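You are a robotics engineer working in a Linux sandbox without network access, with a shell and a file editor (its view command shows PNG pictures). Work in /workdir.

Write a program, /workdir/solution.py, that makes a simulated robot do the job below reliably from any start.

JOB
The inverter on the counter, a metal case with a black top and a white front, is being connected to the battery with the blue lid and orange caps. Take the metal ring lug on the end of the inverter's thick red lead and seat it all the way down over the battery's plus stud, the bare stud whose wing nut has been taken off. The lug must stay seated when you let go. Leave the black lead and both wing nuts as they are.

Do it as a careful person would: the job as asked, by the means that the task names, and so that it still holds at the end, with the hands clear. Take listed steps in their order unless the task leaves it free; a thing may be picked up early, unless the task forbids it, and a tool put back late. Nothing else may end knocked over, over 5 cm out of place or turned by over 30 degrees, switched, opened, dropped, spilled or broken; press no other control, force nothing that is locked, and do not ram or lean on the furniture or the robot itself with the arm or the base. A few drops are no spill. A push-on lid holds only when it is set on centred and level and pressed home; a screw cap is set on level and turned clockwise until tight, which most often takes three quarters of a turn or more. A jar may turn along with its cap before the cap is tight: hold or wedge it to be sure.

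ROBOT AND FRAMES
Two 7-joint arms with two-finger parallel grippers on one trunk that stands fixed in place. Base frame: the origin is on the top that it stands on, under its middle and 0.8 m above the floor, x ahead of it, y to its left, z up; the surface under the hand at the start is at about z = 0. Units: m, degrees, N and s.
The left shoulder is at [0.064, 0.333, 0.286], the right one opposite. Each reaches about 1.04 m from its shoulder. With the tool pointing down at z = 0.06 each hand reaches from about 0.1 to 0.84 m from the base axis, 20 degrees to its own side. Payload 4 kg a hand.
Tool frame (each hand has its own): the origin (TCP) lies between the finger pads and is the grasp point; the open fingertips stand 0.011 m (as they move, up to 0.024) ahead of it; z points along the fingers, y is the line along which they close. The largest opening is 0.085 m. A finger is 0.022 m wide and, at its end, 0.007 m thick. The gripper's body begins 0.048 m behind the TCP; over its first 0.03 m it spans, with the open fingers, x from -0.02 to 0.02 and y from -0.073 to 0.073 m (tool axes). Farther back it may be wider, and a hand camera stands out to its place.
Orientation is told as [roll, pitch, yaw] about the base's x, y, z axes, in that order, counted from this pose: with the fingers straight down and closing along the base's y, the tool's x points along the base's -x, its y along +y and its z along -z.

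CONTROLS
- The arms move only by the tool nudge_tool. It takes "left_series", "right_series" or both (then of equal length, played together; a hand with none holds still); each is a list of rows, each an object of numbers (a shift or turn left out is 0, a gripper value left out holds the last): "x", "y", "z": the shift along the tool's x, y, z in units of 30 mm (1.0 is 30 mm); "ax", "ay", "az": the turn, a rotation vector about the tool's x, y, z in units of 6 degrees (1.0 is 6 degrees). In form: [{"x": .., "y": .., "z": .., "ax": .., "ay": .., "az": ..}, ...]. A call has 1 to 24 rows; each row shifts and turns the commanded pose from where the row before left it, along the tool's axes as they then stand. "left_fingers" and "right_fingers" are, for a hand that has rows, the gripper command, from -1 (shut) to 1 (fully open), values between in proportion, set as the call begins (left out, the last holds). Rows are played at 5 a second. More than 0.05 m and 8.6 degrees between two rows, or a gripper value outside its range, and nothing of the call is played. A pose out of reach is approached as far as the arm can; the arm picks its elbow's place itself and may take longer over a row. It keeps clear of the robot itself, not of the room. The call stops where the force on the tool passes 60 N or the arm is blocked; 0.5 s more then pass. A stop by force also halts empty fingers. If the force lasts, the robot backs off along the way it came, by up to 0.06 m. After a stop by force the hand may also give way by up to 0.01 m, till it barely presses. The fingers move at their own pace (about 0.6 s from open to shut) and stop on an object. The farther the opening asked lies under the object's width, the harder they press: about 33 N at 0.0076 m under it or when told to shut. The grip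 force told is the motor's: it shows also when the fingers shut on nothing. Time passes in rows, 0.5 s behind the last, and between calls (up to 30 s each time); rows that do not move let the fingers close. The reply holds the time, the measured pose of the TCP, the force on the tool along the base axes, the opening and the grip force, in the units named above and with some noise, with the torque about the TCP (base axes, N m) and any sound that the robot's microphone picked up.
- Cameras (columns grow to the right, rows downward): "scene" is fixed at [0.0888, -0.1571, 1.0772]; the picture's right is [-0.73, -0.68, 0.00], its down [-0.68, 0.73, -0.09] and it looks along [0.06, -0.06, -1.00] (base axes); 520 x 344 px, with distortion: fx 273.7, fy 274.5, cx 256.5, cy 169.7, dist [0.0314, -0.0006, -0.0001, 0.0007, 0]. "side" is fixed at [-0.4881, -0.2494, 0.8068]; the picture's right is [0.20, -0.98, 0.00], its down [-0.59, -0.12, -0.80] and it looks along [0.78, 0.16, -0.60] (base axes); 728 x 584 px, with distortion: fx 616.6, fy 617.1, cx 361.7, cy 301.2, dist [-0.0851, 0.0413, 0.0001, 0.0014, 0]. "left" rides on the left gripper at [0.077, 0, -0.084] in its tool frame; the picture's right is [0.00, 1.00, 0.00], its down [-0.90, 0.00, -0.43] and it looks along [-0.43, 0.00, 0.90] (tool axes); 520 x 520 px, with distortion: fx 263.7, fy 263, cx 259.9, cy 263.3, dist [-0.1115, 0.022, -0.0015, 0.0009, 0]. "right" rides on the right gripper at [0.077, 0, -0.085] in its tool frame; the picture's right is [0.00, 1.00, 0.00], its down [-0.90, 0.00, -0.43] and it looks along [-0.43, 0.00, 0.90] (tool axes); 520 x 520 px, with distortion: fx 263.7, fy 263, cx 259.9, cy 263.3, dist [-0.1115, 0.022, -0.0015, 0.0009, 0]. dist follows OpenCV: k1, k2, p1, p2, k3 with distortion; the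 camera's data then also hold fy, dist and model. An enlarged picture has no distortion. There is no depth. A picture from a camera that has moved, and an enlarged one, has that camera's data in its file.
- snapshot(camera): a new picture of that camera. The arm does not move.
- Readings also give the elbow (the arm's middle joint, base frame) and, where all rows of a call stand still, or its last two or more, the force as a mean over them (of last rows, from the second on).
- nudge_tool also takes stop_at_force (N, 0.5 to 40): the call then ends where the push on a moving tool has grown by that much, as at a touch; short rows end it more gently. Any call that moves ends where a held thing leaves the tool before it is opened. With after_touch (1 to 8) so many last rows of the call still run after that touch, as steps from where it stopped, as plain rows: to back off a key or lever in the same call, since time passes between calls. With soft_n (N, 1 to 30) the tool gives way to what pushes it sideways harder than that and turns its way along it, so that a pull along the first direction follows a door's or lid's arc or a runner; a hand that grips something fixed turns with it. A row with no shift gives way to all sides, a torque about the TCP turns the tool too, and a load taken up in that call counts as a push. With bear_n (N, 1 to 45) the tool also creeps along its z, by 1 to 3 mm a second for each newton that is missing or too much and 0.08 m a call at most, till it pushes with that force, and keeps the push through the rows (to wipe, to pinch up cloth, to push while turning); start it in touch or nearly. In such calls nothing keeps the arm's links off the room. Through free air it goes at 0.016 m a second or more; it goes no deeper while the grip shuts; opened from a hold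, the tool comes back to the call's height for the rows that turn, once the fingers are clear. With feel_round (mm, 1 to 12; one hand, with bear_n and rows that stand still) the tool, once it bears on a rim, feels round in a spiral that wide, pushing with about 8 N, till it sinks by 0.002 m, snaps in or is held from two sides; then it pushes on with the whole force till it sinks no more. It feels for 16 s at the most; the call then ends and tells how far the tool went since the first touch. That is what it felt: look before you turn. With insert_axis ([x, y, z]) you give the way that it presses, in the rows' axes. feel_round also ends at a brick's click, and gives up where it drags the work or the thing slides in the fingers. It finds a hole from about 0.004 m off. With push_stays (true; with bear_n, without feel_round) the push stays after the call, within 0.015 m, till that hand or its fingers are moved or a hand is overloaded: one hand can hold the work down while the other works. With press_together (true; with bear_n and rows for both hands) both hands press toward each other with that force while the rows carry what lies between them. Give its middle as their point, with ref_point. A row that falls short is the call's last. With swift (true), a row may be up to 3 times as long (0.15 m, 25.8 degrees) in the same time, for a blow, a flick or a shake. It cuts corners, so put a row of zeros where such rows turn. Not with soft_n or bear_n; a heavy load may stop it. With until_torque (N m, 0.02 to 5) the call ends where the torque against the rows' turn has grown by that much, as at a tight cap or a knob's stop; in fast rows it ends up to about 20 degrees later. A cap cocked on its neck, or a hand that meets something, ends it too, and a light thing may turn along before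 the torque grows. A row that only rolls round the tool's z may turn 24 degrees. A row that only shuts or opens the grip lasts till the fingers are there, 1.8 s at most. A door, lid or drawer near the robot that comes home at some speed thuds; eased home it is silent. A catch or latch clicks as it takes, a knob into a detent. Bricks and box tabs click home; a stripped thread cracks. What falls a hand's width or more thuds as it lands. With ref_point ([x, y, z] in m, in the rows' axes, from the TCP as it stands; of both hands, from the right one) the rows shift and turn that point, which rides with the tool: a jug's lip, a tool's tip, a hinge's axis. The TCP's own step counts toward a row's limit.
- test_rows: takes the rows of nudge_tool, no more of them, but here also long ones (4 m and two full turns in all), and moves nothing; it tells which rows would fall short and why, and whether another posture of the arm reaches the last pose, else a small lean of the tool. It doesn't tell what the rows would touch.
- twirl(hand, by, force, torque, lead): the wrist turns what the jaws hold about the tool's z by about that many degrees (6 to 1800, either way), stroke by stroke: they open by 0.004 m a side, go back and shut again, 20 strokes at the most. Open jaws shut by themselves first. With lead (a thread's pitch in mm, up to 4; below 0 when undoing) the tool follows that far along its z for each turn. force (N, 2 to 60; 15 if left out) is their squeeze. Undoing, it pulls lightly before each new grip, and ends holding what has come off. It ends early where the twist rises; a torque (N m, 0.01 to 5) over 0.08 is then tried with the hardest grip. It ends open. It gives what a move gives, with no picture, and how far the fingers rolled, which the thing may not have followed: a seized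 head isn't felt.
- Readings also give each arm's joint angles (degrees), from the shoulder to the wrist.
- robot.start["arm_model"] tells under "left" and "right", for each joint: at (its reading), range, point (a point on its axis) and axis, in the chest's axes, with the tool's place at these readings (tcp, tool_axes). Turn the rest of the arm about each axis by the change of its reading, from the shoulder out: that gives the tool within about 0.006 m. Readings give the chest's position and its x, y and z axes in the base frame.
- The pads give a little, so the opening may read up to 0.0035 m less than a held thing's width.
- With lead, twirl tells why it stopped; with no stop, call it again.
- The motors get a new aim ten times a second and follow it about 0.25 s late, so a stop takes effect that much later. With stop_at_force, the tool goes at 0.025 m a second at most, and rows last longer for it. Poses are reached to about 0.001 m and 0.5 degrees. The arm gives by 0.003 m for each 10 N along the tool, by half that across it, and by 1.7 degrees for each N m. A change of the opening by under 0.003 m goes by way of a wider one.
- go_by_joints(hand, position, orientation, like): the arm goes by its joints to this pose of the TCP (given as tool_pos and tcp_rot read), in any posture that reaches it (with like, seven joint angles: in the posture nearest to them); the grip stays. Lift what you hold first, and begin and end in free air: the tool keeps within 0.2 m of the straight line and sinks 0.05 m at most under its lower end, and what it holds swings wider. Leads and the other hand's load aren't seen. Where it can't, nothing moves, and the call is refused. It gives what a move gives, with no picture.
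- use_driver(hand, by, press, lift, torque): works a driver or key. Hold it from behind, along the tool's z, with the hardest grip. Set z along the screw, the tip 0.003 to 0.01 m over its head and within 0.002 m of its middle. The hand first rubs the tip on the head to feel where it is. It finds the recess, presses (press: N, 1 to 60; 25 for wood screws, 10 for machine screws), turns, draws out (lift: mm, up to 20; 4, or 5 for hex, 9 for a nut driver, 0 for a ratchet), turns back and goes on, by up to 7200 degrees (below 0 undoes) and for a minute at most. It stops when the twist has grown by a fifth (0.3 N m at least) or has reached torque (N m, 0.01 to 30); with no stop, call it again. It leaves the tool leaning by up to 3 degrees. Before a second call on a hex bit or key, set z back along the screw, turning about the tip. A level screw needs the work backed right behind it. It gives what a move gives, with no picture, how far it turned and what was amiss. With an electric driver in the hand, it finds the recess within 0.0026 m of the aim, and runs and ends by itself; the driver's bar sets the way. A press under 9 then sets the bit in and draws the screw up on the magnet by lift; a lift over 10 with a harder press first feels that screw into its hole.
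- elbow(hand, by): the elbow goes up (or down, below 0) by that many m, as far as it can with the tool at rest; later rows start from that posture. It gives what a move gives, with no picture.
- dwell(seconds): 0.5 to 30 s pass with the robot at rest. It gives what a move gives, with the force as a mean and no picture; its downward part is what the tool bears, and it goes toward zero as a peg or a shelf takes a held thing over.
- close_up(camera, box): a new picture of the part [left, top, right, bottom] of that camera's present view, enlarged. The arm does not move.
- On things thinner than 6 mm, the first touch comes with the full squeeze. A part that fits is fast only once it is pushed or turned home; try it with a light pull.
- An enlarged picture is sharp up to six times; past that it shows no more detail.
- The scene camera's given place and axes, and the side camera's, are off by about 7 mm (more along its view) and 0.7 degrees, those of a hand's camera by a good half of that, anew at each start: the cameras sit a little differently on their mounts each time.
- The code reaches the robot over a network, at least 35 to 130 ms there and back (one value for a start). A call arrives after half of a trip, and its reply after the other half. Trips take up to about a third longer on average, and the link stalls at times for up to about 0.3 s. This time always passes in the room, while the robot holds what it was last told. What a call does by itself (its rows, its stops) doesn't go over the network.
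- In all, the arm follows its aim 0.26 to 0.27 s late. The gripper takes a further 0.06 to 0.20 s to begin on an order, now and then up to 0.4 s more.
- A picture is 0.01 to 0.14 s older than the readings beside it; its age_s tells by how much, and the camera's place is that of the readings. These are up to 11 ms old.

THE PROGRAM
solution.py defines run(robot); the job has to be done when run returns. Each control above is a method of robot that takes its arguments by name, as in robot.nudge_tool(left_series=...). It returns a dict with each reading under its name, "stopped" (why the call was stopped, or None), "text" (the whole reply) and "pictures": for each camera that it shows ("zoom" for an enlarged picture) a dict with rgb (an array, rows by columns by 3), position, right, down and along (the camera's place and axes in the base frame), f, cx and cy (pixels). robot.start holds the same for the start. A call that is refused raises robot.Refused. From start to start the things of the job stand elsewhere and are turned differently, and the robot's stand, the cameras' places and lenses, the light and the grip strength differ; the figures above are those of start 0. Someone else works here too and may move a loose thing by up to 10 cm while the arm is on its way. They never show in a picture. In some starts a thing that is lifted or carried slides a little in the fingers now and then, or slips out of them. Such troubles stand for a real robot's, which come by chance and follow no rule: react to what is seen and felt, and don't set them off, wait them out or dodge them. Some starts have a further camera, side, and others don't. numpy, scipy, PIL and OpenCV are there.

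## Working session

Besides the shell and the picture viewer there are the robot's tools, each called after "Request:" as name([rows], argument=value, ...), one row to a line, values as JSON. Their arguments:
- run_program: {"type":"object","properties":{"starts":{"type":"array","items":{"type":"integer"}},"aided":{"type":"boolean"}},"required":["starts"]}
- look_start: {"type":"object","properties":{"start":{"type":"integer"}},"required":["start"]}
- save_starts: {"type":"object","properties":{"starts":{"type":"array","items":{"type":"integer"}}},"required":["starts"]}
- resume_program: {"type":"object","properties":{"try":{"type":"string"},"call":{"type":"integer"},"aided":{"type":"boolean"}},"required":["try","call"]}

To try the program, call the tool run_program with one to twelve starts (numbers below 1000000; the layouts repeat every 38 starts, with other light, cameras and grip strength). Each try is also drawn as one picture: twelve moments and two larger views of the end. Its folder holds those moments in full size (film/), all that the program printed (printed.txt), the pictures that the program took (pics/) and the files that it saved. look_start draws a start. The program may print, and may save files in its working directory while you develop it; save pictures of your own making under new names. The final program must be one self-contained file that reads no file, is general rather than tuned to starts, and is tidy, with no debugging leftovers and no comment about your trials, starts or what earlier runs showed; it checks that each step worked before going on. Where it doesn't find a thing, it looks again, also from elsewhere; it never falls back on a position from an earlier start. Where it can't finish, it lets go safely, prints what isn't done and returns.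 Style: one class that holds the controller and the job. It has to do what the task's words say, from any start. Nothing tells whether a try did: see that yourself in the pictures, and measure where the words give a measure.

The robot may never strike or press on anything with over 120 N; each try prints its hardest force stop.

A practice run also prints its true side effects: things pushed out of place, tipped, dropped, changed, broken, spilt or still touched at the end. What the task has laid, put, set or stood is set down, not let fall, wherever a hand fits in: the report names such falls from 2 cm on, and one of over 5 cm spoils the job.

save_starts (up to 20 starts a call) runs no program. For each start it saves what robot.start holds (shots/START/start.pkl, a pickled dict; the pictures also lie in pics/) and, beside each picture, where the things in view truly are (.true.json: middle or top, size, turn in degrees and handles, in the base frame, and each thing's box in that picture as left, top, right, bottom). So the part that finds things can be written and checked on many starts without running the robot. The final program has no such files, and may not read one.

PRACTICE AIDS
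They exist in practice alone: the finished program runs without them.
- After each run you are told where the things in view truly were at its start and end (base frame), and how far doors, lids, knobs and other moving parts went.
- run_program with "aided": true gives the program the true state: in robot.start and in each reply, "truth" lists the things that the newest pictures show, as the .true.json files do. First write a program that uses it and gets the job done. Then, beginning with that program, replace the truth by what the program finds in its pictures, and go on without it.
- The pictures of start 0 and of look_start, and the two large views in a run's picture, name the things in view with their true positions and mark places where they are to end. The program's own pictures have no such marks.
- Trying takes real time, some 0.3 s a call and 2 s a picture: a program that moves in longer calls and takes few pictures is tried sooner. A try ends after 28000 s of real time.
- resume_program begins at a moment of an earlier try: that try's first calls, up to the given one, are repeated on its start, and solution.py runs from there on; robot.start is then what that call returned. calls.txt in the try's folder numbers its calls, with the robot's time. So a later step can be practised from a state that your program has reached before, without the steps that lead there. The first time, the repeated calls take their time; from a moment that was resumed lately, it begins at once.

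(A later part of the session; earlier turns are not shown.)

```bash
cd /workdir && sed -n 420,840p dev/main.py
```

```text
        upper, lower = (self.edge_step(view, poses, edge - [0, 0, z], normal, probes) for z in (0, RING_THICKNESS))
        sight = np.einsum("nij,ni->nj", self.axes(poses), view.place - poses[:, :3])
        wall = self.ramp(RING_THICKNESS * (sight @ normal.T) / abs(sight[:, 2:]), min(probes), 2 * min(probes))
        return (upper + 0.5 * (lower - 0.3) * wall).mean(1) - 0.5 * self.mottle(view, poses, edge - 0.001 * normal)

    def stud_outline(self, view, places):
        """How well each place shows the stud's round tip on its brass shank, from 0 to 1."""
        poses, circle = np.c_[places, np.tile([STUD_TOP, 0, 0, 0], (len(places), 1))], self.circle(30)
        tip = self.edge_step(view, poses, TIP_RADIUS * circle, circle, (0.00015, 0.0004, 0.0008)).mean(1)
        shank = self.placed(poses, np.vstack([0.003 * circle[::3] - [0, 0, z] for z in (0.005, 0.012)]))
        brass = self.colours(self.sample(view, view.rgb, shank), 1)["brass"].mean(1)
        return (tip - 0.7 * self.mottle(view, poses, 0.75 * TIP_RADIUS * circle)) * self.ramp(brass, -0.1, 0.25)

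    # ---------------------------------------------------------------- finding the things

    def locate(self, name, pattern, size, z, known=None):
        """Finds a large thing in the wide views, then measures it from straight above."""
        views = None if known is not None else [
            self.view(self.call("snapshot", camera="scene")["pictures"]["scene"]), *map(self.look, SHOULDER)]
        for spot in ([0.35, -0.15, 0], [0.35, 0.15, 0], [0.3, -0.45, 0], [0.3, 0.3, 0], [0.5, 0, 0]):
            if views:
                known, _ = self.match(views, pattern, size, [0.55, 0, z], (0.45, 0.8), 0.008, range(0, 360, 6))
            hand = self.hover(np.r_[known[:2], z], SURVEY)
            above = [self.look(hand)]
            known, _ = self.match(above, pattern, size, [*known[:2], z], 0.12, 0.005, range(0, 360, 4))
            known, score = self.match(above, pattern, size, [*known[:2], z], 0.012, 0.0015,
                                      known[2] + np.arange(-5, 5, 0.5))
            self.note(name, known, score)
            if score > 0.45:
                return known
            views = (views or []) + [self.look(self.hover(np.array(spot), SURVEY))]
        raise Setback(f"the {name} was not found")

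    def find_battery(self):
        self.battery = self.locate("battery", self.battery_pattern, 0.19, CAP_TOP - 0.008, self.battery)
        self.stud = self.point_on(self.battery, *PLUS, STUD_TOP)

    def find_inverter(self):
        self.inverter = self.locate("inverter", self.inverter_pattern, 0.26, INVERTER_TOP, self.inverter)

    def spot_stud(self, view, near, half, needed=False):
        """The middle of the stud's tip, or None if no stud shows there."""
        places = np.stack(self.grid(half, 0.0006), -1).reshape(-1, 2) + near[:2]
        place = places[self.stud_outline(view, places).argmax()]
        place, score = self.fit(lambda places: self.stud_outline(view, places), place, 0.001, 20)
        self.note("stud", place, score)
        if score < 0.35 and needed:
            raise Setback("the plus stud is not where it was")
        return np.r_[place, STUD_TOP] if score > 0.35 else None

    def calibrate(self, hand):
        """Looks at the stud from all round, which tells its place and how the camera sits."""
        self.make_room(hand, [self.stud])
        self.grip(hand, 0.06)
        if hand in self.mount_error:
            self.hover(self.stud, TRAVEL - 0.02, hand)
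            self.stud = self.spot_stud(self.look(hand, self.stud, 0.03), self.stud, 0.018, True)
            return
        sightings = []
        for twist, z, back in ((-110, 0.29, 0.02), (-110, 0.38, 0), (0, 0.29, 0.06), (0, 0.29, 0),
                               (110, 0.38, 0), (110, 0.29, 0.02)):
            pose = self.upright(hand, self.stud, min(z, self.ceiling(hand, self.stud)), twist)
            pose[:3] -= back * self.direction(pose[3])
            if self.strain(hand, pose[None])[0] < 1:
                self.travel(hand, pose)
                view = self.look(hand, self.stud, 0.03)
                tip = self.spot_stud(view, self.stud, 0.018)
                if tip is not None:
                    sightings.append((view.place, view.axes, (tip - view.place) @ view.axes))
        if len(sightings) < 4:
            raise Setback("the plus stud was not seen from enough sides")

        def misfit(unknown):
            turn, misses = Rotation.from_rotvec(unknown[3:6], degrees=True), []
            for place, axes, ray in sightings:
                origin, way = place + axes @ unknown[:3], axes @ turn.apply(ray)
                misses += list((origin + way * (STUD_TOP - origin[2]) / way[2])[:2] - unknown[6:])
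            return np.r_[np.array(misses) / 0.00015, unknown[:3] / 0.003, unknown[3:6] / 0.3]

        best = least_squares(misfit, np.r_[np.zeros(6), self.stud[:2]], x_scale=[0.003] * 3 + [0.3] * 3 + [0.003] * 2)
        self.note("mount", best.x, best.fun)
        if abs(best.fun[:-6]).max() > 6:
            raise Setback("the views of the plus stud disagree")
        self.mount_error[hand], self.stud = best.x[:6], np.r_[best.x[6:], STUD_TOP]

    def lug_candidates(self, view, z):
        """Poses at this height that look like the lug, the likeliest first."""
        x, y = self.grid(0.25, 0.002)
        plane = np.stack([x, y, 0 * x], -1) + [*view.place[:2], z + SLEEVE[2]]
        red = self.sample(view, view.rgb[..., 0] - view.rgb[..., 1], plane)
        ridge = cv2.morphologyEx(red, cv2.MORPH_TOPHAT, cv2.getStructuringElement(cv2.MORPH_ELLIPSE, (11, 11)))
        ridge *= self.in_sight(view, plane) & (self.lead_needed(plane) < LEAD_LENGTH + 0.06)
        sleeves = plane.reshape(-1, 3)[np.argsort(-ridge, axis=None)[:1500]]
        poses = [np.c_[sleeves - self.axes([0, 0, 0, heading, 0, 0]) @ SLEEVE, np.tile([heading, 0, 0], (len(sleeves), 1))]
                 for heading in range(0, 360, 10)]
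        scores = np.concatenate([self.lug_likeness(view, batch) for batch in poses])
        poses, found = np.vstack(poses), []
        while scores.max() > 0.15 and len(found) < 3:
            found.append((poses[scores.argmax()], scores.max()))
            scores[np.linalg.norm(poses[:, :3] - found[-1][0][:3], axis=1) < 0.025] = 0
        return found

    def fit_lug(self, views, start, spread, probes=(0.0007,), tilt_cost=0.02):
        def score(poses):
            return np.mean([self.lug_likeness(view, poses) + self.ring_outline(view, poses, probes)
                            for view in views], 0) / 2 - tilt_cost * ((poses[:, 4:] / 15) ** 2).sum(1)

        return self.fit(score, start, spread)

    def fit_threaded(self, views):
        """The best fit of a lug with its ring round the stud, out of the likeliest headings."""
        poses = np.array([(*self.stud[:2], POST_TOP + z, heading, pitch, 0) for z, heading, pitch in itertools.product(
            (0.003, 0.008, 0.013), range(0, 360, 3), (-24, -12, 0, 12))])
        scores, fits = np.mean([self.lug_likeness(view, poses) for view in views], 0), []
        for _ in range(3):
            heading = poses[scores.argmax(), 3]
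            scores[abs(self.wrap(poses[:, 3] - heading)) < 20] = -1
            fits.append(self.fit_lug(views, np.r_[self.stud[:2], POST_TOP + 0.009, heading, 0, 0],
                                     [0.002, 0.002, 0.008, 12, 35, 35]))
            if fits[-1][1] > 0.45:
                break
        lug, _ = max(fits, key=lambda fit: fit[1])
        return self.fit_lug(views, lug, [0.002, 0.002, 0.005, 8, 25, 25], (0.0003, 0.0007), 0.003)

    def find_lug(self):
        """Searches the counter beside the inverter, then farther off and on top of the things."""
        side = np.sign((self.battery[:2] - self.inverter[:2]) @ self.direction(self.inverter[2] + 90)[:2])
        spots = [self.point_on(self.inverter, u, side * v) for u, v in (
            (-0.16, 0.24), (0.02, 0.25), (-0.18, 0.12), (-0.14, 0.36), (0.16, 0.28))]
        spots += [self.point_on(self.battery, 0, 0), self.point_on(self.inverter, 0, side * 0.08)]
        tried, best = [], (0, None, None)
        for spot in spots:
            hand = self.hover(spot, TRAVEL + 0.03)
            self.grip(hand, 0.085)
            wide = self.look(hand)
            found = [(pose, score) for z in (0.003, INVERTER_TOP + 0.003, LID_TOP + 0.008)
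                     for pose, score in self.lug_candidates(wide, z)
                     if any(abs(self.floor(part) - z) < 0.03 for part in (pose[:3], self.sleeve(pose)))]
            self.note("candidates", found, 0)
            for pose, _ in sorted(found, key=lambda f: -f[1])[:2]:
                if best[0] < 0.42 and all(np.linalg.norm(pose[:3] - other[:3]) > 0.02 for other in tried):
                    lug, score = self.inspect(pose)
                    self.note("lug", lug, score)
                    best = max(best, (score, lug, wide), key=lambda sighting: sighting[0])
                    tried.append(pose)
            if best[0] >= 0.42:
                break
        score, lug, wide = best
        if score < 0.33:
            raise Setback("the red lug was not found")
        self.wound = self.winding(wide, lug)
        self.note("wound", self.wound, 0)
        return lug

    def winding(self, view, lug):
        """How far the lead has curled from the straight way to the lug, found by following it back."""
        red, bends = view.rgb[..., 0] - view.rgb[..., 1], np.arange(-60, 61, 10)
        ends, scores = np.r_[self.sleeve(lug, 1.4), lug[3], 0, 0][None], np.zeros(1)
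        for _ in range(12):
            ends = (ends[:, None] + np.outer(bends, [0, 0, 0, 1, 0, 0])).reshape(-1, 6)
            ends[:, :3] -= 0.01 * self.axes(ends)[..., 0]
            left, middle, right = self.sample(view, red, self.placed(ends, np.outer([1, 0, -1], [0, 0.009, 0]))).T
            scores = (scores[:, None] - (bends / 80) ** 2).ravel() + np.tanh((middle - np.maximum(left, right)) / 25)
            best = np.argsort(-scores)[:300]
            ends, scores = ends[best], scores[best]
        behind, straight = (self.bearing(self.lead_way(pose[:3])) for pose in (ends[0], lug))
        return lug[3] - ends[0, 3] + self.wrap(ends[0, 3] - behind) + self.wrap(behind - straight)

    def inspect(self, guess, hand=None):
        """Measures a likely lug in two enlarged pictures taken side by side."""
        middle = self.sleeve(guess, 0.5)
        hand, pairs, views = hand or self.nearest_hand(middle), [], []
        for aside in np.vstack([np.zeros(3)] + [radius * self.circle(8) for radius in (0.04, 0.08, 0.12)]):
            above = self.over(hand, middle + aside, max(TRAVEL, guess[2] + 0.14))
            pairs.append(above + np.outer([-0.035, 0.035], [*self.direction(above[3] + 90), 0, 0, 0]))
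        pair = max(pairs, key=lambda pair: min(self.sight(hand, pose, guess[:3]) for pose in pair))
        self.make_room(hand, pair)
        for pose in pair:
            self.travel(hand, pose)
            views.append(self.look(hand, middle, 0.07))
        lug, _ = self.fit(lambda poses: np.mean([self.lug_likeness(view, poses) for view in views], 0),
                          guess + 0.008 * UP, [0.015, 0.015, 0.016, 25, 1, 1])
        return self.fit_lug(views, lug, [0.003, 0.003, 0.008, 10, 25, 25])

    # ---------------------------------------------------------------- planning

    def obstacles(self):
        """Upright blocks with rounded corners: place and heading, half sizes, rounding and top."""
        def block(thing, u, v, *rest):
            return (np.r_[self.point_on(thing, u, v)[:2], thing[2]], *rest)

        return [block(self.inverter, -0.004, 0, (0.14, 0.157), 0, INVERTER_TOP + 0.003),
                block(self.inverter, 0.165, -0.08, (0.03, 0.04), 0, 0.115),
                block(self.battery, 0, 0, (0.136, 0.086), 0, LID_TOP),
                block(self.battery, 0.04, 0, (0.055, 0.042), 0.0165, CAP_TOP),
                block(self.battery, *MINUS, (0, 0), 0.02, 0.24),
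                (np.zeros(3), (0, 0), 0.058, 0.045), (np.array([0.005, 0, 0]), (0.06, 0.026), 0, 0.11),
                (np.array([-0.015, 0, 0]), (0, 0), 0.02, 0.2)] + [
                    (shoulder * [1, 1, 0], (0, 0), 0.056, 0.36) for shoulder in SHOULDER.values()]

    def floor(self, place):
        """The height of what a thing at this place lies on."""
        return max([top for top, gap in self.gaps(place) if gap < 0.003], default=0)

    def gaps(self, points):
        for thing, half, rounding, top in self.obstacles():
            local = (points - self.point_on(thing, 0, 0)) @ self.axes([0, 0, 0, thing[2], 0, 0])
            yield top, np.linalg.norm(np.maximum(abs(local[..., :2]) - half, 0), axis=-1) - rounding

    def clearance(self, poses):
        """How far the hand keeps from the room at each pose; its fingertips may rest on a top."""
        balls = self.placed(poses, HAND_BALLS[:, :3] @ FINGERS_DOWN)
        lift = np.where(HAND_BALLS[:, 2] > 0, 0.02, 0)
        gaps = [np.hypot(np.maximum(gap, 0), np.maximum(balls[..., 2] + lift - top, 0))
                for top, gap in self.gaps(balls)]
        return (np.min(gaps, 0) - HAND_BALLS[:, 3]).min(1)

    def sight(self, hand, pose, place):
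        """How far the line from the hand's camera to a place keeps from the room, up to what is ample."""
        line = np.linspace(place, pose[:3] + self.tool_axes(pose) @ self.mount[hand][0], 30)[12:]
        return min(gap[line[:, 2] < top].min(initial=0.02) for top, gap in self.gaps(line))

    def strain(self, hand, poses):
        """How near each pose is to the ends of the arm's and the wrist's range; 1 is at an end."""
        wrist = self.wrist(poses)
        stretch, twist = np.linalg.norm(wrist - SHOULDER[hand], axis=1), poses[:, 3] - self.azimuth(hand, wrist)
        return np.max([0 * twist, (0.3 - stretch) / 0.05, (stretch - 0.68) / 0.05, (abs(twist) - 130) / 68], 0)

    def lead_needed(self, places):
        return np.linalg.norm(places - self.point_on(self.inverter, *LEAD_EXIT), axis=-1)

    def lead_way(self, place):
        return (place - self.point_on(self.inverter, *LEAD_EXIT)) * [1, 1, 0]

    def relative(self, pose, lug):
        """The lug's pose as seen from a hand's."""
        return self.as_pose((lug[:3] - pose[:3]) @ self.axes(pose), self.axes(pose).T @ self.axes(lug), 0)

    def holding_pose(self, lug, hold, near):
        """The hand's pose that puts the held lug at the pose `lug`; `hold` is the lug in the hand."""
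        axes = self.axes(lug) @ self.axes(hold).T
        return self.as_pose(lug[:3] - axes @ hold[:3], axes, near)

    def way_up(self, hand, grasp):
        """Poses from a grasp up to where the lead hangs slack, by a detour if it is tight there; or None."""
        asides = np.vstack([np.zeros(3)] + [radius * self.circle(8) for radius in (0.025, 0.05, 0.1)])
        ways = np.array([(*aside[:2], rise, drop) for aside in asides for rise in (0, 0.09) for drop in (0, 0.05, 0.1)])
        free = grasp + 0.03 * UP
        vias = free + np.c_[ways[:, :3], 0 * ways[:, :3]]
        tops = vias.copy()
        tops[:, 2] = np.maximum(CARRY - ways[:, 3], vias[:, 2])
        for _ in range(12):
            taut = self.lead_needed(tops[:, :3] - [0, 0, 0.02]) > LEAD_LENGTH - 0.105
            tops[taut, :2] += 0.08 * (self.point_on(self.inverter, *LEAD_BEND)[:2] - tops[taut, :2])
        poses = np.vstack([*np.linspace(free, vias, 5)[1:], *np.linspace(vias, tops, 8)[1:]])
        gaps = self.clearance(poses).reshape(-1, len(vias)).min(0)
        possible = (gaps > 0.004) & (self.strain(hand, poses).reshape(-1, len(vias)).max(0) < 0.95) & (
            self.lead_needed(vias[:, :3]) < max(self.lead_needed(free[:3]) + 0.008, LEAD_LENGTH - 0.08))
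        costs = self.tightness(gaps) + 20 * np.hypot(*ways[:, :2].T) + ways[:, 2:] @ [5, 30] + 100 * ~possible
        best = costs.argmin()
        return [grasp, free, vias[best], tops[best]] if possible[best] else None

    def way_over(self, top, shape, turn):
        """Poses on from there: out of a loop, over to where the lead is still slack, and to just short of the stud."""
        heading, way = shape.heading + turn, self.lead_way(self.stud)
        ring = self.stud + [0, 0, 0.012] - 0.05 * self.direction(heading)
        short = self.holding_pose(np.r_[ring, heading, 0, 0], shape.hold, top[3] + turn)
        slack = np.r_[short[:2] - way[:2] * max(0, 1 - 0.33 / np.linalg.norm(way)), CARRY, short[3:]]
        return [top + [0, 0, 0, 0.6 * turn * (abs(turn) > 200), 0, 0], slack, short]

    @staticmethod
    def along(route):
        return np.vstack([np.linspace(a, b, 7) for a, b in zip(route, route[1:])])

    def tightness(self, gap):
        return 4 * self.ramp(gap, 0.022, 0.004) ** 2

    def holds(self, lug):
        """Poses of the hand on the lug's sleeve that keep clear of the room: the best of each kind, the plainest first."""
        flip, skew, pitch, roll, ahead = np.array(list(itertools.product(
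            (0, 180), range(-60, 61, 5), range(-39, 40, 3), range(-15, 16, 3), (0, 0.009)))).T
        places = lug[:3] + (SLEEVE + np.outer(ahead, [1, 0, 0])) @ self.axes(lug).T
        grasps = np.c_[places, lug[3] + skew + flip, pitch, roll]
        axes = self.axes(grasps)
        slope, lean, level = axes[:, 2].T
        forward = np.clip(0.00025 * pitch, -0.006, 0.006)
        depth = FINGERTIP - (SLEEVE_RADIUS - 0.011 * abs(slope) - 0.012 * abs(lean) - forward * slope) / level
        grasps[:, :3] -= np.einsum("nij,nj->ni", axes, np.c_[forward, 0 * depth, -depth])
        costs = (skew / 25) ** 2 + (pitch / 17) ** 2 + (roll / 5) ** 2 + 200 * ahead \
            + flip / 180 * (2 + np.maximum(pitch, 0) / 6)
        gaps, kinds = self.clearance(grasps), {}
        for i in np.argsort(costs + self.tightness(gaps)):
            if gaps[i] > 0.004:
                kinds.setdefault((flip[i], round(skew[i] / 15), round(pitch[i] / 9)), i)
        shapes = []
        for i in sorted(kinds.values(), key=lambda i: costs[i]):
            held = np.r_[places[i], lug[3] + skew[i], 0, 0]
            held[:3] -= self.axes(held) @ (SLEEVE + [ahead[i], 0, 0])
            shapes.append(SimpleNamespace(cost=costs[i], grasp=grasps[i], hold=self.relative(grasps[i], held),
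                                          heading=held[3], skew=skew[i], ahead=ahead[i]))
        return shapes

    def first_side(self, heading):
        """Which way a threaded lug that does not hold is turned first: as its lead curls, else away from the battery."""
        return np.sign(self.wound if 30 < abs(self.wound) < 180 else self.wrap(self.battery[2] + 45 - heading))

    def pusher(self):
        return min(SHOULDER, key=lambda hand: np.linalg.norm(SHOULDER[hand][:2] - self.inverter[:2]))

    def turns(self, hand, shape, top, wound):
        """The turns that bring a lifted lug to the stud with its lead running easily, with their costs and ways."""
        spare = max(LEAD_LENGTH - self.lead_needed(self.stud - [0, 0, 0.015]), 0)
        bends = [bend for bend in range(-60, 61, 15) if abs(bend) < 16 + 800 * spare + max(np.sign(bend) * wound, 0) / 6]
        natural = np.clip(wound / 4, bends[0] / 2, bends[-1] / 4)
        for bend, loop in itertools.product(bends, (0, -360, 360)):
            turn = bend + loop - wound - shape.skew
            if abs(turn) < 330:
                route = self.way_over(top, shape, turn)
                strain = self.strain(hand, self.along([top, *route])).max()
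                if strain < 1:
                    leant, swivelled = self.strain(hand, route[-1] + np.array(
                        [[0, 0, 0, 0, 10, 0], [0, 0, 0, self.first_side(shape.heading + turn) * (80 - bend), 0, 0]]))
                    yield (((bend - natural) / 40) ** 2 + abs(loop) / 30 + max(strain, leant) ** 2
                           + 4 * self.ramp(swivelled, 0.9, 1.8) * (abs(wound) > 45)), turn, route

    def grasps(self, lug, hands):
        """Ways to pick the lug up and bring it to the stud, the easiest first."""
        straight, run = self.bearing(self.lead_way(lug[:3])), self.bearing(self.lead_way(self.stud))
        wound = self.wound + self.wrap(lug[3] - straight - self.wound) + self.wrap(straight - run)
        hands = [hand for hand in hands if self.ceiling(hand, self.stud) > 0.33]
        plans = []
        for shape, hand, way in itertools.product(self.holds(lug), hands, (0, -360)):
            if len(plans) > 15 and shape.cost > min(plan.cost for plan in plans):
                break
            start, centred = shape.grasp.copy(), self.azimuth(hand, self.wrist(shape.grasp))
            start[3] = centred + (start[3] - centred) % 360 + way
            lift = self.strain(hand, start[None])[0] < 1 and self.way_up(hand, start)
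            options = list(self.turns(hand, shape, lift[-1], wound)) if lift else []
            if options:
                cost, turn, route = min(options, key=lambda option: option[0])
                gap = self.clearance(self.along(lift + route)).min()
                cost += shape.cost + self.tightness(gap) + 5 * (hand == self.pusher() and self.leeway("inverter") > 0)
                if gap > 0.004:
                    plans.append(SimpleNamespace(**{**vars(shape), "cost": cost, "grasp": start}, hand=hand, turn=turn,
                                                 route=lift + route, gap=gap))
        return sorted(plans, key=lambda plan: plan.cost)

    def cramped(self, lug):
        """Tells whether the lug has no grasp, or only a poor one that is close under a shoulder."""
        cost = min([plan.cost for plan in self.grasps(lug, SHOULDER)], default=np.inf)
        nearest = min(np.hypot(*(self.sleeve(lug) - shoulder)[:2]) for shoulder in SHOULDER.values())
        return cost > (7 if nearest < 0.13 else 30)

    def sweeps(self, lug):
        """Hands and their ways that draw the lug's sleeve to where there is more room, the clearest first."""
        middle, ways = np.r_[self.sleeve(lug, 0.9)[:2], 2 * SLEEVE_RADIUS], self.circle(24)
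        way = ways[np.min([gap - top / 5 for top, gap in self.gaps(middle + SWEEP * ways)], 0).argmax()]
        leans, found = np.array(list(itertools.product(range(-36, 37, 3), range(-24, 25, 3)))), []

        def best_pose(hand, tip, heading):
            poses = np.c_[np.tile([*tip, heading], (len(leans), 1)), leans]
            axes = self.axes(poses)
            poses[:, :3] += FINGERTIP * axes[:, :, 2] + np.clip(0.04 * axes[:, 2, :1], -0.008, 0.008) * axes[:, :, 0]
            costs = self.tightness(self.clearance(poses) / 1.5) + ((leans / [40, 20]) ** 2).sum(1) \
                + 10 * self.ramp(self.strain(hand, poses), 0.5, 1)
            return poses[costs.argmin()], costs.min()

        for hand, twist in itertools.product(SHOULDER, range(-165, 166, 15)):
            (start, first), (end, last) = (best_pose(hand, middle + shift * way, self.azimuth(hand, middle) + twist)
                                           for shift in (0, SWEEP))
            stroke, lift = [start + 0.022 * UP, start, end], self.way_up(hand, end)
            if lift and self.clearance(self.along([lift[1], *stroke])).min() > 0.004:
                found.append((first + last, hand, lift[:0:-1] + stroke))
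        return [sweep[1:] for sweep in sorted(found, key=lambda sweep: sweep[0])]

    def can_follow(self, hand, poses):
        """Asks the robot whether the hand could pass through these poses."""
        poses, rows = [self.pose(hand), *poses], []
        for start, goal in zip(poses, poses[1:]):
            parts = np.linspace(start, goal, int(abs(goal - start)[3] / 60) + 2)
            for a, b in zip(parts, parts[1:]):
                back = self.tool_axes(a).T
                turn = Rotation.from_matrix(back @ self.tool_axes(b)).as_rotvec(degrees=True) / 6
                rows.append(dict(zip(("x", "y", "z", "ax", "ay", "az"), [*(back @ (b - a)[:3] / 0.03).tolist(), *turn.tolist()])))
        reply = self.call("test_rows", **{hand + "_series": rows})
        if reply.get(hand + " hand would fall short"): self.note("test", reply["text"], 0)
        return not reply.get(hand + " hand would fall short")

    # ---------------------------------------------------------------- the job

    def plan_grasp(self, lug):
        """Chooses a hand, measures the lug with that hand's camera and picks a grasp that the arm can follow."""
        for hand in dict.fromkeys(plan.hand for plan in self.grasps(lug, SHOULDER)):
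            self.calibrate(hand)
            lug, score = self.inspect(lug, hand)
            self.note("lug", lug, score)
            if score < 0.3:
                raise Setback("the lug is no longer where it was")
            self.make_room(hand, [lug, self.stud, (lug[:3] + self.stud) / 2])
            for plan in self.grasps(lug, [hand])[:20]:
                if self.can_follow(hand, plan.route[3:0:-1] + plan.route):
                    self.note("plan", vars(plan), 0)
                    return plan, lug
        raise Setback("there is no room to grasp the lug")

    def sweep_out(self, lug):
        """Draws a cramped lug a little way over the counter under the shut fingertips."""
        for hand, route in self.sweeps(lug):
            self.make_room(hand, [lug, route[0]])
            if self.can_follow(hand, route):
                *approach, start, end = route
                self.note("sweep", [hand, start, end], 0)
                self.travel(hand, approach[0])
                self.grip(hand, 0.001)
                for pose in approach[1:]:
                    self.move(hand, pose, stop_at_force=12)
                self.feel(hand, start - 0.004 * UP, 4)
                self.note("sweep down", [self.pose(hand) - start, self.state[hand + "_ft_force"]], 0)
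                self.slide(hand, end + (self.pose(hand) - start), 0.002, bear_n=5)
                self.note("swept", [self.pose(hand) - end, self.state[hand + "_ft_force"]], 0)
                return self.let_go()
```

```bash
cd /workdir && sed -n 840,1260p dev/main.py; cat dev/mk.sh
```

```text
                return self.let_go()

    def pick_up(self, plan, lug):
        """Grasps the lug by its sleeve, moving up towards the ring where the lead is in the way."""
        hand = plan.hand
        self.travel(hand, plan.route[3])
        self.grip(hand, 0.022 + 0.025 * np.tan(np.radians(abs(plan.skew))))
        for pose in plan.route[2:0:-1]:
            self.move(hand, pose + 0.03 * UP, stop_at_force=12)
        view = self.look(hand, self.sleeve(lug, 0.5), 0.045)
        seen, _ = self.fit(lambda poses: self.lug_likeness(view, poses), lug, [0.012, 0.012, 0.0002, 15, 1, 1])
        seen, score = self.fit_lug([view], seen, [0.003, 0.003, 0.0005, 8, 8, 15])
        self.note("close lug", seen, score)
        if score < 0.45 and self.sight(hand, self.pose(hand), lug[:3]) < RING_RADIUS:
            seen = lug
        elif score < 0.28:
            raise Setback("the lug is no longer where it was")
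        sleeve = self.sleeve(seen)
        plan.grasp[:2] += (sleeve - self.sleeve(lug))[:2]
        for ahead in np.arange(0, 0.012 - plan.ahead, 0.0055):
            grasp = plan.grasp + np.r_[ahead * self.direction(seen[3]), 0, 0, 0]
            self.move(hand, grasp + 0.05 * UP, within=0.001)
            self.sink(hand, grasp + 0.008 * UP, 3, 0.014)
            if self.pose(hand)[2] < grasp[2] + 0.011 and self.feel(hand, grasp - 0.007 * UP, 4):
                self.slide(hand, self.pose(hand) + 0.0005 * UP, 1)
            self.note("landed", [ahead, self.pose(hand) - grasp], 0)
            if self.pose(hand)[2] < grasp[2] + 0.0015:
                break
        if self.pose(hand)[2] > grasp[2] + 0.005:
            raise Setback("the fingers do not get down beside the lug's sleeve")
        self.grip(hand, 0)
        self.note("grasped", [self.pose(hand), self.state[hand + "_finger_gap"], self.state[hand + "_finger_force"]], 0)
        if not self.holding(hand):
            raise Setback("the fingers did not close on the lug's sleeve")
        plan.grasp = self.pose(hand)
        plan.route[1] = plan.grasp + 0.03 * UP
        self.trail = [plan.grasp]
        across = self.axes(plan.grasp)[:, 1]
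        held = np.r_[sleeve - across * ((sleeve - plan.grasp[:3]) @ across), plan.heading, seen[4], 0]
        held[:3] -= self.axes(held) @ SLEEVE
        plan.hold = self.relative(plan.grasp, held)
        if score < 0.55:
            self.draw_out(plan)

    def draw_out(self, plan):
        """Swings a ring that lies under the other lead out to the side before it is lifted."""
        hand, low = plan.hand, plan.grasp + 0.014 * UP
        self.tow(hand, low)
        for side in (1, -1):
            aside = low + np.r_[0.022 * self.direction(plan.heading + 100 * side), 40 * side, 0, 0]
            way = self.along([low, aside, aside + 0.025 * UP])
            if self.clearance(way).min() > 0.006 and self.strain(hand, way).max() < 1:
                if self.held_lug(hand, plan.hold, otherwise=plan.hold) is not plan.hold:
                    return
                for pose in (low, aside, way[-1], plan.route[1]):
                    self.tow(hand, pose)

    def carry(self, plan, route):
        for pose in route:
            if abs(pose - self.trail[-1]).max() > 0.012:
                self.tow(plan.hand, pose)
                self.trail.append(pose)
                self.note("carry", [self.pose(plan.hand), self.state[plan.hand + "_ft_force"]], 0)

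    def held_lug(self, hand, hold, place=None, within=None, otherwise=None):
        """Measures how the lug has slid and turned in the hand; touch may have told the ring's `place` in part."""
        pose = self.pose(hand)
        guess = self.as_pose(pose[:3] + self.axes(pose) @ hold[:3], self.axes(pose) @ self.axes(hold), 0)
        view = self.look(hand, guess[:3], 0.03)
        width = 0.012 if hold[0] < 0 else 1

        def moved(changes):
            poses = guess + changes
            poses[:, :3] = self.sleeve(guess) + np.einsum("nij,nj->ni", self.axes(poses), changes[:, :3] - SLEEVE)
            return poses

        def score(changes, probes):
            poses = moved(changes)
            doubt = np.log1p((changes / [0.004, 0.002, 0.002, 4, 12, 12]) ** 2).sum(1)
            if place is not None:
                doubt = doubt / 3 + (((poses[:, :3] - place) / within) ** 2).sum(1)
            return self.ring_outline(view, poses, probes, width) - 0.015 * doubt

        for spread in ([0.005, 0.002, 0.003, 1, 10, 20], [0.012, 0.003, 0.006, 1, 40, 45]):
            change, _ = self.fit(lambda changes: score(changes, (0.0006, 0.0015)), np.zeros(6), spread)
            change, best = self.fit(lambda changes: score(changes, (0.00015, 0.0004)), change,
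                                    [0.003, 0.002, 0.003, 1, 6, 10])
            self.note("held", moved(change[None])[0], np.r_[best, change[:3] * 1000, change[3:]])
            if best > 0.42:
                return self.relative(pose, moved(change[None])[0])
        if otherwise is None:
            raise Setback("the ring is not seen in the hand")
        return otherwise

    def hooked(self, hand, heading):
        """Tells by a light pull to the side whether the stud is in the ring."""
        pose = self.pose(hand)
        met = self.feel(hand, self.shifted(hand, 0.006 * self.direction(heading + 90)), 4, 0.001)
        self.note("hooked", [met, self.pose(hand) - pose], 0)
        self.slide(hand, pose, 0.002)
        return met

    def ring_at(self, plan, height, lean=3, short=0):
        """The hand's pose with the ring at this height, on the stud's axis or short of it, leaning more if it must."""
        heading = plan.heading + plan.turn
        lug = np.r_[self.stud[:2] - short * self.direction(heading)[:2], height + RING_THICKNESS, heading, lean, 0]
        extra = np.arange(-16, 17, 2)
        poses = np.array([self.holding_pose(lug + [0, 0, 0, 0, pitch, 0], plan.hold, self.pose(plan.hand)[3])
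                          for pitch in extra])
        return poses[np.argmin(np.maximum(self.strain(plan.hand, poses), 0.85) + 0.025 * abs(extra))]

    def bear(self, hand, force, **options):
        down = self.tool_axes(self.pose(hand)).T @ [0, 0, -1]
        self.play(hand, [{}] * 14, bear_n=force, insert_axis=down.tolist(), **options)

    def thread(self, plan):
        """Lowers the ring over the stud, feeling round for it where the ring lands on its tip."""
        hand = plan.hand
        plan.hold = self.held_lug(hand, plan.hold)
        for _ in range(3):
            if self.can_follow(hand, [self.ring_at(plan, STUD_TOP + 0.012, short=short) for short in (0.05, 0)]):
                break
            plan.turn -= 15 * np.sign(self.pose(hand)[3] - self.azimuth(hand, self.stud))
        self.tow(hand, self.ring_at(plan, STUD_TOP + 0.012, short=0.05))
        stud = self.spot_stud(self.look(hand, self.stud, 0.025), self.stud, 0.012, True)
        if np.linalg.norm(stud - self.stud) > 0.0015:
            self.stud = stud
        self.trail.append(self.ring_at(plan, STUD_TOP + 0.012))
        self.tow(hand, self.trail[-1], 0.0015)
        self.note("over", [self.pose(hand) - self.trail[-1], self.state[hand + "_ft_force"]], 0)

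        def depth():
            return self.ring_at(plan, STUD_TOP)[2] - self.pose(hand)[2]

        for tries in range(5):
            plan.hold = self.held_lug(hand, plan.hold)
            self.move(hand, self.ring_at(plan, STUD_TOP + 0.008), step=0.004, within=0.0015)
            met = self.sink(hand, self.ring_at(plan, STUD_TOP - 0.011), 3.5)
            self.note("down", [met, self.pose(hand) - self.ring_at(plan, STUD_TOP), self.state[hand + "_ft_force"]], 0)
            if met and depth() < 0.005:
                if tries:
                    self.bear(hand, 6, feel_round=3)
                    self.note("felt", [self.state["text"][:0], self.state["stopped"], self.pose(hand) - self.ring_at(plan, STUD_TOP)], 0)
                else:
                    plan.hold = self.held_lug(hand, plan.hold, self.stud + [0, 0, RING_THICKNESS], (1, 1, 0.0004))
            if depth() > 0.005 and (self.snapped or self.hooked(hand, plan.heading + plan.turn)):
                self.trail = []
                return
            self.move(hand, self.pose(hand) + (max(depth(), 0) + 0.006) * UP, step=0.004)
        raise Setback("the ring did not go over the stud")

    def snap_on(self, plan):
        """Pushes the ring down on the post, rocking it till it snaps home, and tries it with a light pull."""
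        hand, heard, pull = plan.hand, len(self.sounds), 0
        for lean, give in ((3, 0.005), (7, 0.006), (0, 0.009)):
            if not self.snapped and len(self.sounds) == heard and self.holding(hand):
                self.slide(hand, self.ring_at(plan, POST_TOP + 0.003, lean), 0.003, 1)
                plan.hold = self.held_lug(hand, plan.hold, self.stud, (0.001, 0.001, 1), plan.hold)
                above = self.ring_at(plan, POST_TOP + 0.003, lean)
                self.slide(hand, above, 0.003, 3)
                pull = np.clip(-self.state[hand + "_ft_force"][2], 0, 10)
                flat = POST_TOP + RING_THICKNESS + SLEEVE[2] - (self.axes(above) @ self.sleeve(plan.hold))[2]
                self.slide(hand, np.r_[above[:2], flat - give, above[3:]], 0.004, 2)
                self.note("pushed", [(lean, 0), self.pose(hand) - np.r_[above[:2], flat, above[3:]], pull, self.state[hand + "_ft_force"], self.snapped], 0)
        for _ in range(14):
            lacking = self.state[hand + "_ft_force"][2] + pull + 4
            if self.snapped and lacking > 0:
                rise = np.clip(0.0003 * lacking, 0.0012, 0.004)
                self.slide(hand, self.pose(hand) + rise * UP, 0.001, 2)
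        self.note("pulled", [plan.heading + plan.turn, self.state[hand + "_ft_force"], self.snapped], 0)

    def swivel(self, plan, turn):
        """Turns the loose lug about the stud, and tells whether the arm and the lead allow it all the way."""
        hand = plan.hand

        def load():
            force, torque = self.state[hand + "_ft_force"], self.state[hand + "_ft_torque"]
            return max(np.hypot(*force[:2]) / MAX_SIDE_LOAD, abs(torque[2]) / MAX_TWIST)

        for step in np.linspace(plan.turn, turn, int(abs(turn - plan.turn) / 7) + 2)[1:]:
            if self.snapped:
                break
            before, plan.turn, allowed = plan.turn, step, max(1, load())
            goal = self.ring_at(plan, POST_TOP + 0.003)
            if self.strain(hand, goal[None])[0] > 1 or self.clearance(goal[None])[0] < 0.004 \
                    or self.slide(hand, goal, 0.003, 1) or load() > allowed:
                self.note("no swivel", [plan.heading + step, self.strain(hand, goal[None]), self.clearance(goal[None]), self.state[hand + "_ft_force"], self.state[hand + "_ft_torque"]], 0)
                plan.turn = before
                return False
        return True

    def untried(self, heading):
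        return all(abs(self.wrap(heading - other)) > 9 for other in self.tried)

    def fasten(self, plan):
        """Pushes the ring home and lets go. While it snaps but pops off again, it is tried at a new heading."""
        hand, first, pitch, count = plan.hand, plan.turn, plan.hold[4], len(self.tried)
        side, firm = self.first_side(plan.heading + first), True
        for way in (side, -side):
            free = True
            for turn in first + way * np.arange(0, 141, 20):
                if free and firm and (len(self.tried) == count or not self.snapped) and self.untried(plan.heading + turn):
                    heard = len(self.sounds)
                    free = self.swivel(plan, turn)
                    if self.snapped or self.untried(plan.heading + plan.turn):
                        self.tried.append(plan.heading + plan.turn)
                        self.snap_on(plan)
                        firm = len(self.sounds) > heard and abs(plan.hold[4] - pitch) < 18
        if len(self.tried) == count:
            self.tried = []
        if self.snapped:
            self.slide(hand, self.pose(hand) - 0.003 * UP, 0.001)
        else:
            self.bear(hand, 4)
        for gap in (0.016, 0.035):
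            self.grip(hand, gap)
        self.slide(hand, self.pose(hand) + 0.04 * UP, 0.004)
        self.let_go()

    def lug_on_stud(self, hand):
        """The pose of a lug whose ring is on the stud, seen from two sides, or None."""
        self.grip(hand, 0.06)
        views = []
        for twist in (-45, 45):
            self.travel(hand, self.upright(hand, self.stud, TRAVEL - 0.01, twist))
            views.append(self.look(hand, self.stud - [0, 0, 0.012], 0.055))
        tips = [tip for tip in (self.spot_stud(view, self.stud, 0.025) for view in views) if tip is not None]
        if len(tips) == 2 and np.linalg.norm(tips[0] - tips[1]) < 0.002 < np.linalg.norm(np.mean(tips, 0) - self.stud):
            self.stud = np.mean(tips, 0)
        lug, score = self.fit_threaded(views)
        self.note("on stud", lug, score)
        self.play(hand, [{}] * 3)
        return lug if score > 0.34 else None

    def press_home(self, hand, heading):
        """Presses the ring down with a fingertip on either side of the stud; tells whether it lay under them."""
        seated = self.upright(hand, self.stud, POST_TOP + RING_THICKNESS + FINGERTIP, 0)
        seated[3] += (heading - seated[3] + 90) % 180 - 90
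        self.travel(hand, seated + 0.03 * UP)
        self.grip(hand, 0.0115)
        self.sink(hand, seated + 0.003 * UP, 8, 0.004)
        self.feel(hand, seated - 0.004 * UP, 8, 0.001)
        for _ in range(6):
            lacking = PRESS - self.state[hand + "_ft_force"][2]
            if lacking > (10 if self.snapped else 2) and self.pose(hand)[2] > seated[2] - RING_THICKNESS:
                self.slide(hand, self.pose(hand) - min(0.0003 * lacking, 0.003) * UP, 0.001, 2)
        height = self.pose(hand)[2] - seated[2]
        self.note("pressed", [height, self.pose(hand) - seated, self.state[hand + "_ft_force"], self.snapped], 0)
        self.play(hand, [{}] * 8)
        self.slide(hand, self.pose(hand) + 0.012 * UP, 0.0004)
        self.slide(hand, seated + 0.03 * UP, 0.001)
        return height > -RING_THICKNESS / 2

    def grasp_again(self, plan, lug):
        """Takes a fresh grip on a lug that hangs loose on the stud."""
        hand, turns = plan.hand, np.arange(-540, 541, 180)
        grasps = np.array([[*self.sleeve(lug, 0.95) + [0, 0, FINGERTIP - 0.008], lug[3] + turn, 0, 0] for turn in turns])
        costs = 100 * (self.strain(hand, grasps) > 0.9) + turns % 360 / 120
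        for swivel in range(-120, 121, 20):
            costs += self.untried(lug[3] + swivel) * (self.strain(hand, grasps + [0, 0, 0, swivel, 0, 0]) > 1)
        grasp = grasps[costs.argmin()]
        self.travel(hand, grasp + 0.045 * UP)
        self.grip(hand, 0.024)
        self.feel(hand, grasp, 4)
        self.grip(hand, 0)
        self.note("regrasp", [self.pose(hand) - grasp, grasp, self.state[hand + "_finger_gap"]], 0)
        if not self.holding(hand):
            raise Setback("the fingers did not close on the lug's sleeve")
        plan.heading, plan.turn, plan.hold = lug[3], 0, self.relative(self.pose(hand), lug)

    def seat(self, hand):
        """Checks that the ring stays flat on the post with the hand away, and presses it home if it does not."""
        heard, misses = len(self.sounds), 0
        for turn in (0, 45, None):
            lug = self.lug_on_stud(hand)
            normal = np.array([1, 0, 0]) if lug is None else self.axes(lug)[:, 2]
            if self.snapped and lug is not None and lug[2] + RING_RADIUS * np.hypot(*normal[:2]) < POST_TOP + 0.0065:
                return
            if turn is None or misses > (lug is not None) or self.sounds[heard:][-1:] == ["pop"]:
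                break
            misses = 0 if self.press_home(hand, self.bearing(normal) + 90 + turn) else misses + 1
        raise Setback("the ring does not stay down on the post")

    def shove(self, thing, box, key, towards, distance):
        """Slides a box by this distance with shut fingers, pushing on the face behind its point `key`."""
        angle = thing[2] + 90 * round((self.bearing(towards - key) - thing[2]) / 90)
        way, across = self.direction(angle), self.direction(angle + 90)
        depth, width = box.half[::1 if round((angle - thing[2]) / 90) % 2 == 0 else -1]
        middle = self.point_on(thing, 0, 0, box.push_height)
        place = middle - (depth + 0.04) * way + np.clip((key - middle) @ across, 0.02 - width, width - 0.02) * across
        starts = {hand: self.upright(hand, place, place[2], 0) for hand in SHOULDER}
        for pose in starts.values():
            pose[3] += (angle - pose[3] + 90) % 180 - 90
        hand = min(self.free_hands(), key=lambda hand: self.strain(hand, starts[hand][None])[0])
        self.make_room(hand, [place, middle])
        self.travel(hand, starts[hand] + 0.06 * UP)
        self.grip(hand, 0)
        self.move(hand, starts[hand], stop_at_force=8)
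        if not self.feel(hand, self.shifted(hand, 0.05 * way), 4):
            raise Setback("a thing to be eased closer is no longer where it was")
        touch, stroke = self.pose(hand), way + [0, 0, box.lift]
        for _ in range(24):
            moved, force = (self.pose(hand) - touch)[:3], np.linalg.norm(self.state[hand + "_ft_force"])
            step = min(distance - moved @ way, 0.008 if force < 38 else 0.003)
            self.note("  push", [moved, self.state[hand + "_ft_force"]], 0)
            if step < 0.002 or moved[2] > 0.032 or force > MAX_PUSH \
                    or self.slide(hand, self.shifted(hand, step * stroke), 0.002):
                break
        self.slide(hand, self.shifted(hand, -0.035 * way), 0.01)

    def leeway(self, name):
        """How far the battery or the inverter is still to be eased towards the other for the lead to reach."""
        left = {thing: MAX_SHIFT - np.linalg.norm(eased[:2]) for thing, eased in self.eased.items()}
        lacking = self.lead_needed(self.stud) + SLACK - LEAD_LENGTH - 1.15 * left["inverter"] * (name == "battery")
        distance = min(lacking, left[name])
        return distance if distance > 0.006 and abs(self.eased[name][2]) < MAX_TURN else 0

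    def ease(self, name, plan=None):
        """Eases the battery or the inverter closer; a lead that is held is kept taut, so that it cannot get under."""
        box, find = (BATTERY, self.find_battery) if name == "battery" else (INVERTER, self.find_inverter)
        for _ in range(6):
            self.note("lacking", [name, self.lead_needed(self.stud), self.leeway(name), self.eased[name]], 0)
            if not self.leeway(name):
                return
            if plan:
                self.feel(plan.hand, self.ring_at(plan, STUD_TOP + 0.016), 6, 0.004)
                self.note("taut", [self.pose(plan.hand), self.state[plan.hand + "_ft_force"]], 0)
            before, ends = getattr(self, name), [self.stud, self.point_on(self.inverter, *LEAD_EXIT)]
            self.shove(before, box, *(ends if box is BATTERY else ends[::-1]), self.leeway(name))
            find()
            after = getattr(self, name)
            self.eased[name] += self.point_on(after, box.middle, 0, self.wrap(after[2] - before[2])) \
                - self.point_on(before, box.middle, 0)

    def note(self, *what):
        pass

    def let_go(self):
        """Sets a held lug down where it was picked up, and raises the hands upright out of the work."""
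        for hand in SHOULDER:
            if self.holding(hand):
                for pose in self.trail[::-1]:
                    if self.clearance(pose[None])[0] > 0:
                        self.edge_to(hand, pose)
            if self.state[hand + "_finger_force"] > 5:
                self.grip(hand, 0.042)
            way_out = self.pose(hand)[2] < LID_TOP and self.way_up(hand, self.pose(hand)) or []
            for pose in way_out[1:]:
                self.edge_to(hand, pose)
            pose = self.pose(hand)
            if pose[2] < TRAVEL - 0.03:
                self.edge_to(hand, np.r_[pose[:2], TRAVEL - 0.03, pose[3:]])
            if abs(pose[4:]).max() > 5:
                self.edge_to(hand, np.r_[pose[:2], TRAVEL, pose[3], 0, 0])
        self.trail = []

    def prepare(self):
        """Finds the things and makes room and slack where they lack; gives the grasp and the lug's pose."""
        self.find_battery()
        if self.inverter is None:
            self.find_inverter()
        lug = self.find_lug()
        for _ in range(2):
            if not self.cramped(lug):
                break
            self.sweep_out(lug)
            lug = self.find_lug()
        if self.leeway("battery"):
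            self.ease("battery")
            lug = self.find_lug()
        plan, lug = self.plan_grasp(lug)
        if self.leeway("inverter") and plan.hand == self.pusher():
            self.ease("inverter")
            return self.plan_grasp(self.find_lug())
        return plan, lug

    def bring_over(self, plan):
        """Carries the lug up to the stud, the other hand easing the inverter after it if the lead is too short."""
        self.carry(plan, plan.route[1:-1])
        if self.leeway("inverter") and plan.hand != self.pusher():
            self.ease("inverter", plan)
            self.make_room(plan.hand, [self.stud])
        self.carry(plan, plan.route[-1:])

    def attempt(self):
        lug = self.threaded and self.lug_on_stud(self.threaded.hand)
        if lug is None:
            self.threaded, self.sounds = None, []
            plan, lug = self.prepare()
            self.pick_up(plan, lug)
            self.bring_over(plan)
            self.thread(plan)
            self.threaded = plan
            self.fasten(plan)
        elif not self.snapped:
            self.grasp_again(self.threaded, lug)
            self.fasten(self.threaded)
        self.seat(self.threaded.hand)

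    def run(self):
        for _ in range(ATTEMPTS):
            try:
                self.attempt()
                print("Done: the red lug is seated on the plus stud.")
                return
            except (Setback, self.robot.Refused) as setback:
                reason = setback
                self.note("SETBACK", str(setback), 0)
                self.let_go()
        print(f"Not done: the red lug is not seated on the plus stud, as {reason}.")


def run(robot):
    LugJob(robot).run()
#!/bin/sh
cd /workdir && cat dev/main.py dev/wrap.py | sed "s/^ATTEMPTS = 8/ATTEMPTS = ${1:-2}/" > solution.py && python3 -c "import ast;ast.parse(open('solution.py').read())"
```

```bash
cd /workdir && ls runs | tail -5; ls runs/069*/ | head -30; cat dev/wrap.py; cat dev/off.py | head -60; python3 dev/an.py 069 | cut -c1-2500
```

```text
068_start51
068_start55
068_start58
069_start26
069_start27
runs/069_start26/:
calls.txt
film
film.png
log.txt
pics
printed.txt
solution.py
views.pkl

runs/069_start27/:
calls.txt
film
film.png
log.txt
pics
printed.txt
solution.py
views.pkl


# ---- development wrapper
import traceback, time, pickle
np.set_printoptions(precision=4, suppress=True, linewidth=220)
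class Spy:
    def __init__(s, robot):
        s._r = robot; s.start = robot.start; s.Refused = robot.Refused; s.truth = {}; s.n = 0; s.take(robot.start)
    def take(s, o):
        t = o.get('truth')
        if t:
            for x in (t['things'] if isinstance(t, dict) else t): s.truth[x['name']] = x
    def __getattr__(s, k):
        f = getattr(s._r, k)
        def g(**a):
            o = f(**a); s.n += 1; s.take(o)
            for x in o['text'].split('\n'):
                if x.startswith('heard'): print(f'[{s.n}]', x, file=Dev.log)
            if o.get('stopped') and 'as was asked' not in o['stopped']: print(f'[{s.n}] stopped', o['stopped'][:150], file=Dev.log)
            return o
        return g
class Dev(LugJob):
    log = None
    def note(s, name, what, score):
        t = s.robot.truth; extra = ''
        l, b = t.get("shut inverter's red lug"), t.get('blue test battery')
        if name == 'battery' and b: extra = f"err {(what[:2]-b['centre'][:2])*1000} {s.wrap(what[2]-b['yaw']):.1f}"
        if name == 'stud' and b: extra = f"err {(what[:2]-s.point_on([*b['centre'][:2],b['yaw']],*PLUS)[:2])*1000}"
        if name == 'plan': what = f"{what['hand']} cost {what['cost']:.1f} gap {what['gap']:.3f} grasp {what['grasp']} flip {what['hold'][0] < 0} skew {what['skew']} turn {what['turn']:.0f}"
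        if name in ('lug', 'close lug', 'held', 'on stud') and l:
            c = what[:3] + s.axes(what) @ [-0.0185, 0, 0.0022]
            extra = f"err {np.round((c-l['centre'])*1000,1)} {s.wrap(what[3]-l['yaw']):.1f} tilt {l['tilt']}"
        if name == 'candidates': what = ' '.join(f"{p[:4]}{sc:.2f}" for p, sc in what)
        if name == 'test': what = what.replace('\n', ' ')[:400]
        if isinstance(what, list): what = ' '.join(str(np.round(w, 4) if isinstance(w, (np.ndarray, float)) else w)[:90] for w in what)
        print(f"[{s.robot.n} {s.state['clock']}] {name}: {what} | {np.round(score, 2)} {extra}", file=s.log, flush=True)
    def look(s, hand, target=None, radius=None):
        v = super().look(hand, target, radius)
        import inspect as I
        d = dict(vars(v)); d['rgb'] = np.uint8(d['rgb'])
        s.views.append(dict(n=s.robot.n, who=I.stack()[1].function, hand=hand, view=d, target=target, pose=s.pose(hand), truth=dict(s.robot.truth),
                            inverter=s.inverter, battery=s.battery, stud=s.stud, joints=s.state[hand+'_joint angles']))
        return v
def run(robot):
    Dev.log = open('log.txt', 'w')
    job = Dev(Spy(robot)); job.views = []
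    try:
        job.run()
        l = job.robot.truth.get("shut inverter's red lug")
        job.note('END', f"snapped {job.snapped} {l and (l['centre'], l['yaw'], l['tilt'])}", 0)
    except Exception:
        traceback.print_exc(file=Dev.log); print(traceback.format_exc()[-200:])
    finally:
        pickle.dump(job.views, open('views.pkl', 'wb')); Dev.log.close()
import sys,pickle,glob,time,numpy as np,cv2,importlib.util
from types import SimpleNamespace as NS
sys.path.insert(0,'/workdir/dev')
import main as M
np.set_printoptions(precision=4, suppress=True, linewidth=220)
def job(s=0):
    r=NS(start=pickle.load(open(f'/workdir/shots/{s}/start.pkl','rb')))
    j=M.LugJob(r); return j
def views(run):
    out=pickle.load(open((glob.glob(f"/workdir/runs/{run}/views.pkl") or glob.glob(f"/workdir/runs/{run}*/views.pkl"))[0],'rb'))
    for v in out:
        v['view']=NS(**v['view']); v['view'].rgb=np.float32(v['view'].rgb)
    return out
import json
def truth(s):
    out={}
    for f in glob.glob(f'/workdir/shots/{s}/**/*.true.json',recursive=True):
        t=json.load(open(f)); t=t['things'] if isinstance(t,dict) else t
        for x in t: out[x['name']]=x
    return out
def setup(s):
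    j=job(s); t=truth(s); b=t['blue test battery']; l=t.get("shut inverter's red lug")
    j.battery=np.r_[b['centre'][:2],b['yaw']]; j.stud=j.point_on(j.battery,*M.PLUS,M.STUD_TOP)
    j.inverter=np.array([0.22,0.011,90.]) if s in (6,8,10,18) else np.array([0.311,0.58 if s in (26,27) else 0.18,0.])
    lug=None if l is None else np.r_[np.array(l['centre'])+0.0185*j.direction(l['yaw'])-[0,0,0.0022],l['yaw'],0,0]
    return j,lug,l
069_start26 l0.84/e3 d2 l0.88/e9 d3 l0.88/e8 l0.84/e4 x PLAN r c14.5 F sk40.0 p-33 r3 t-96 l0.83/e3 L0.0/-4 g0.0149/25.1 126:stop the held thing left the tool; the comman T[0.1, 0.6, 0.8] 127:SETBACK the lug slipped out of the fingers 133:END snapped False ([0.147, 0.361, 0.005], -67.0, 0)
069_start27 l0.78/e4 30:SETBACK the right hand does not reach its pose 31:END snapped False ([0.15, 0.356, 0.006], 127.0, 2)
```

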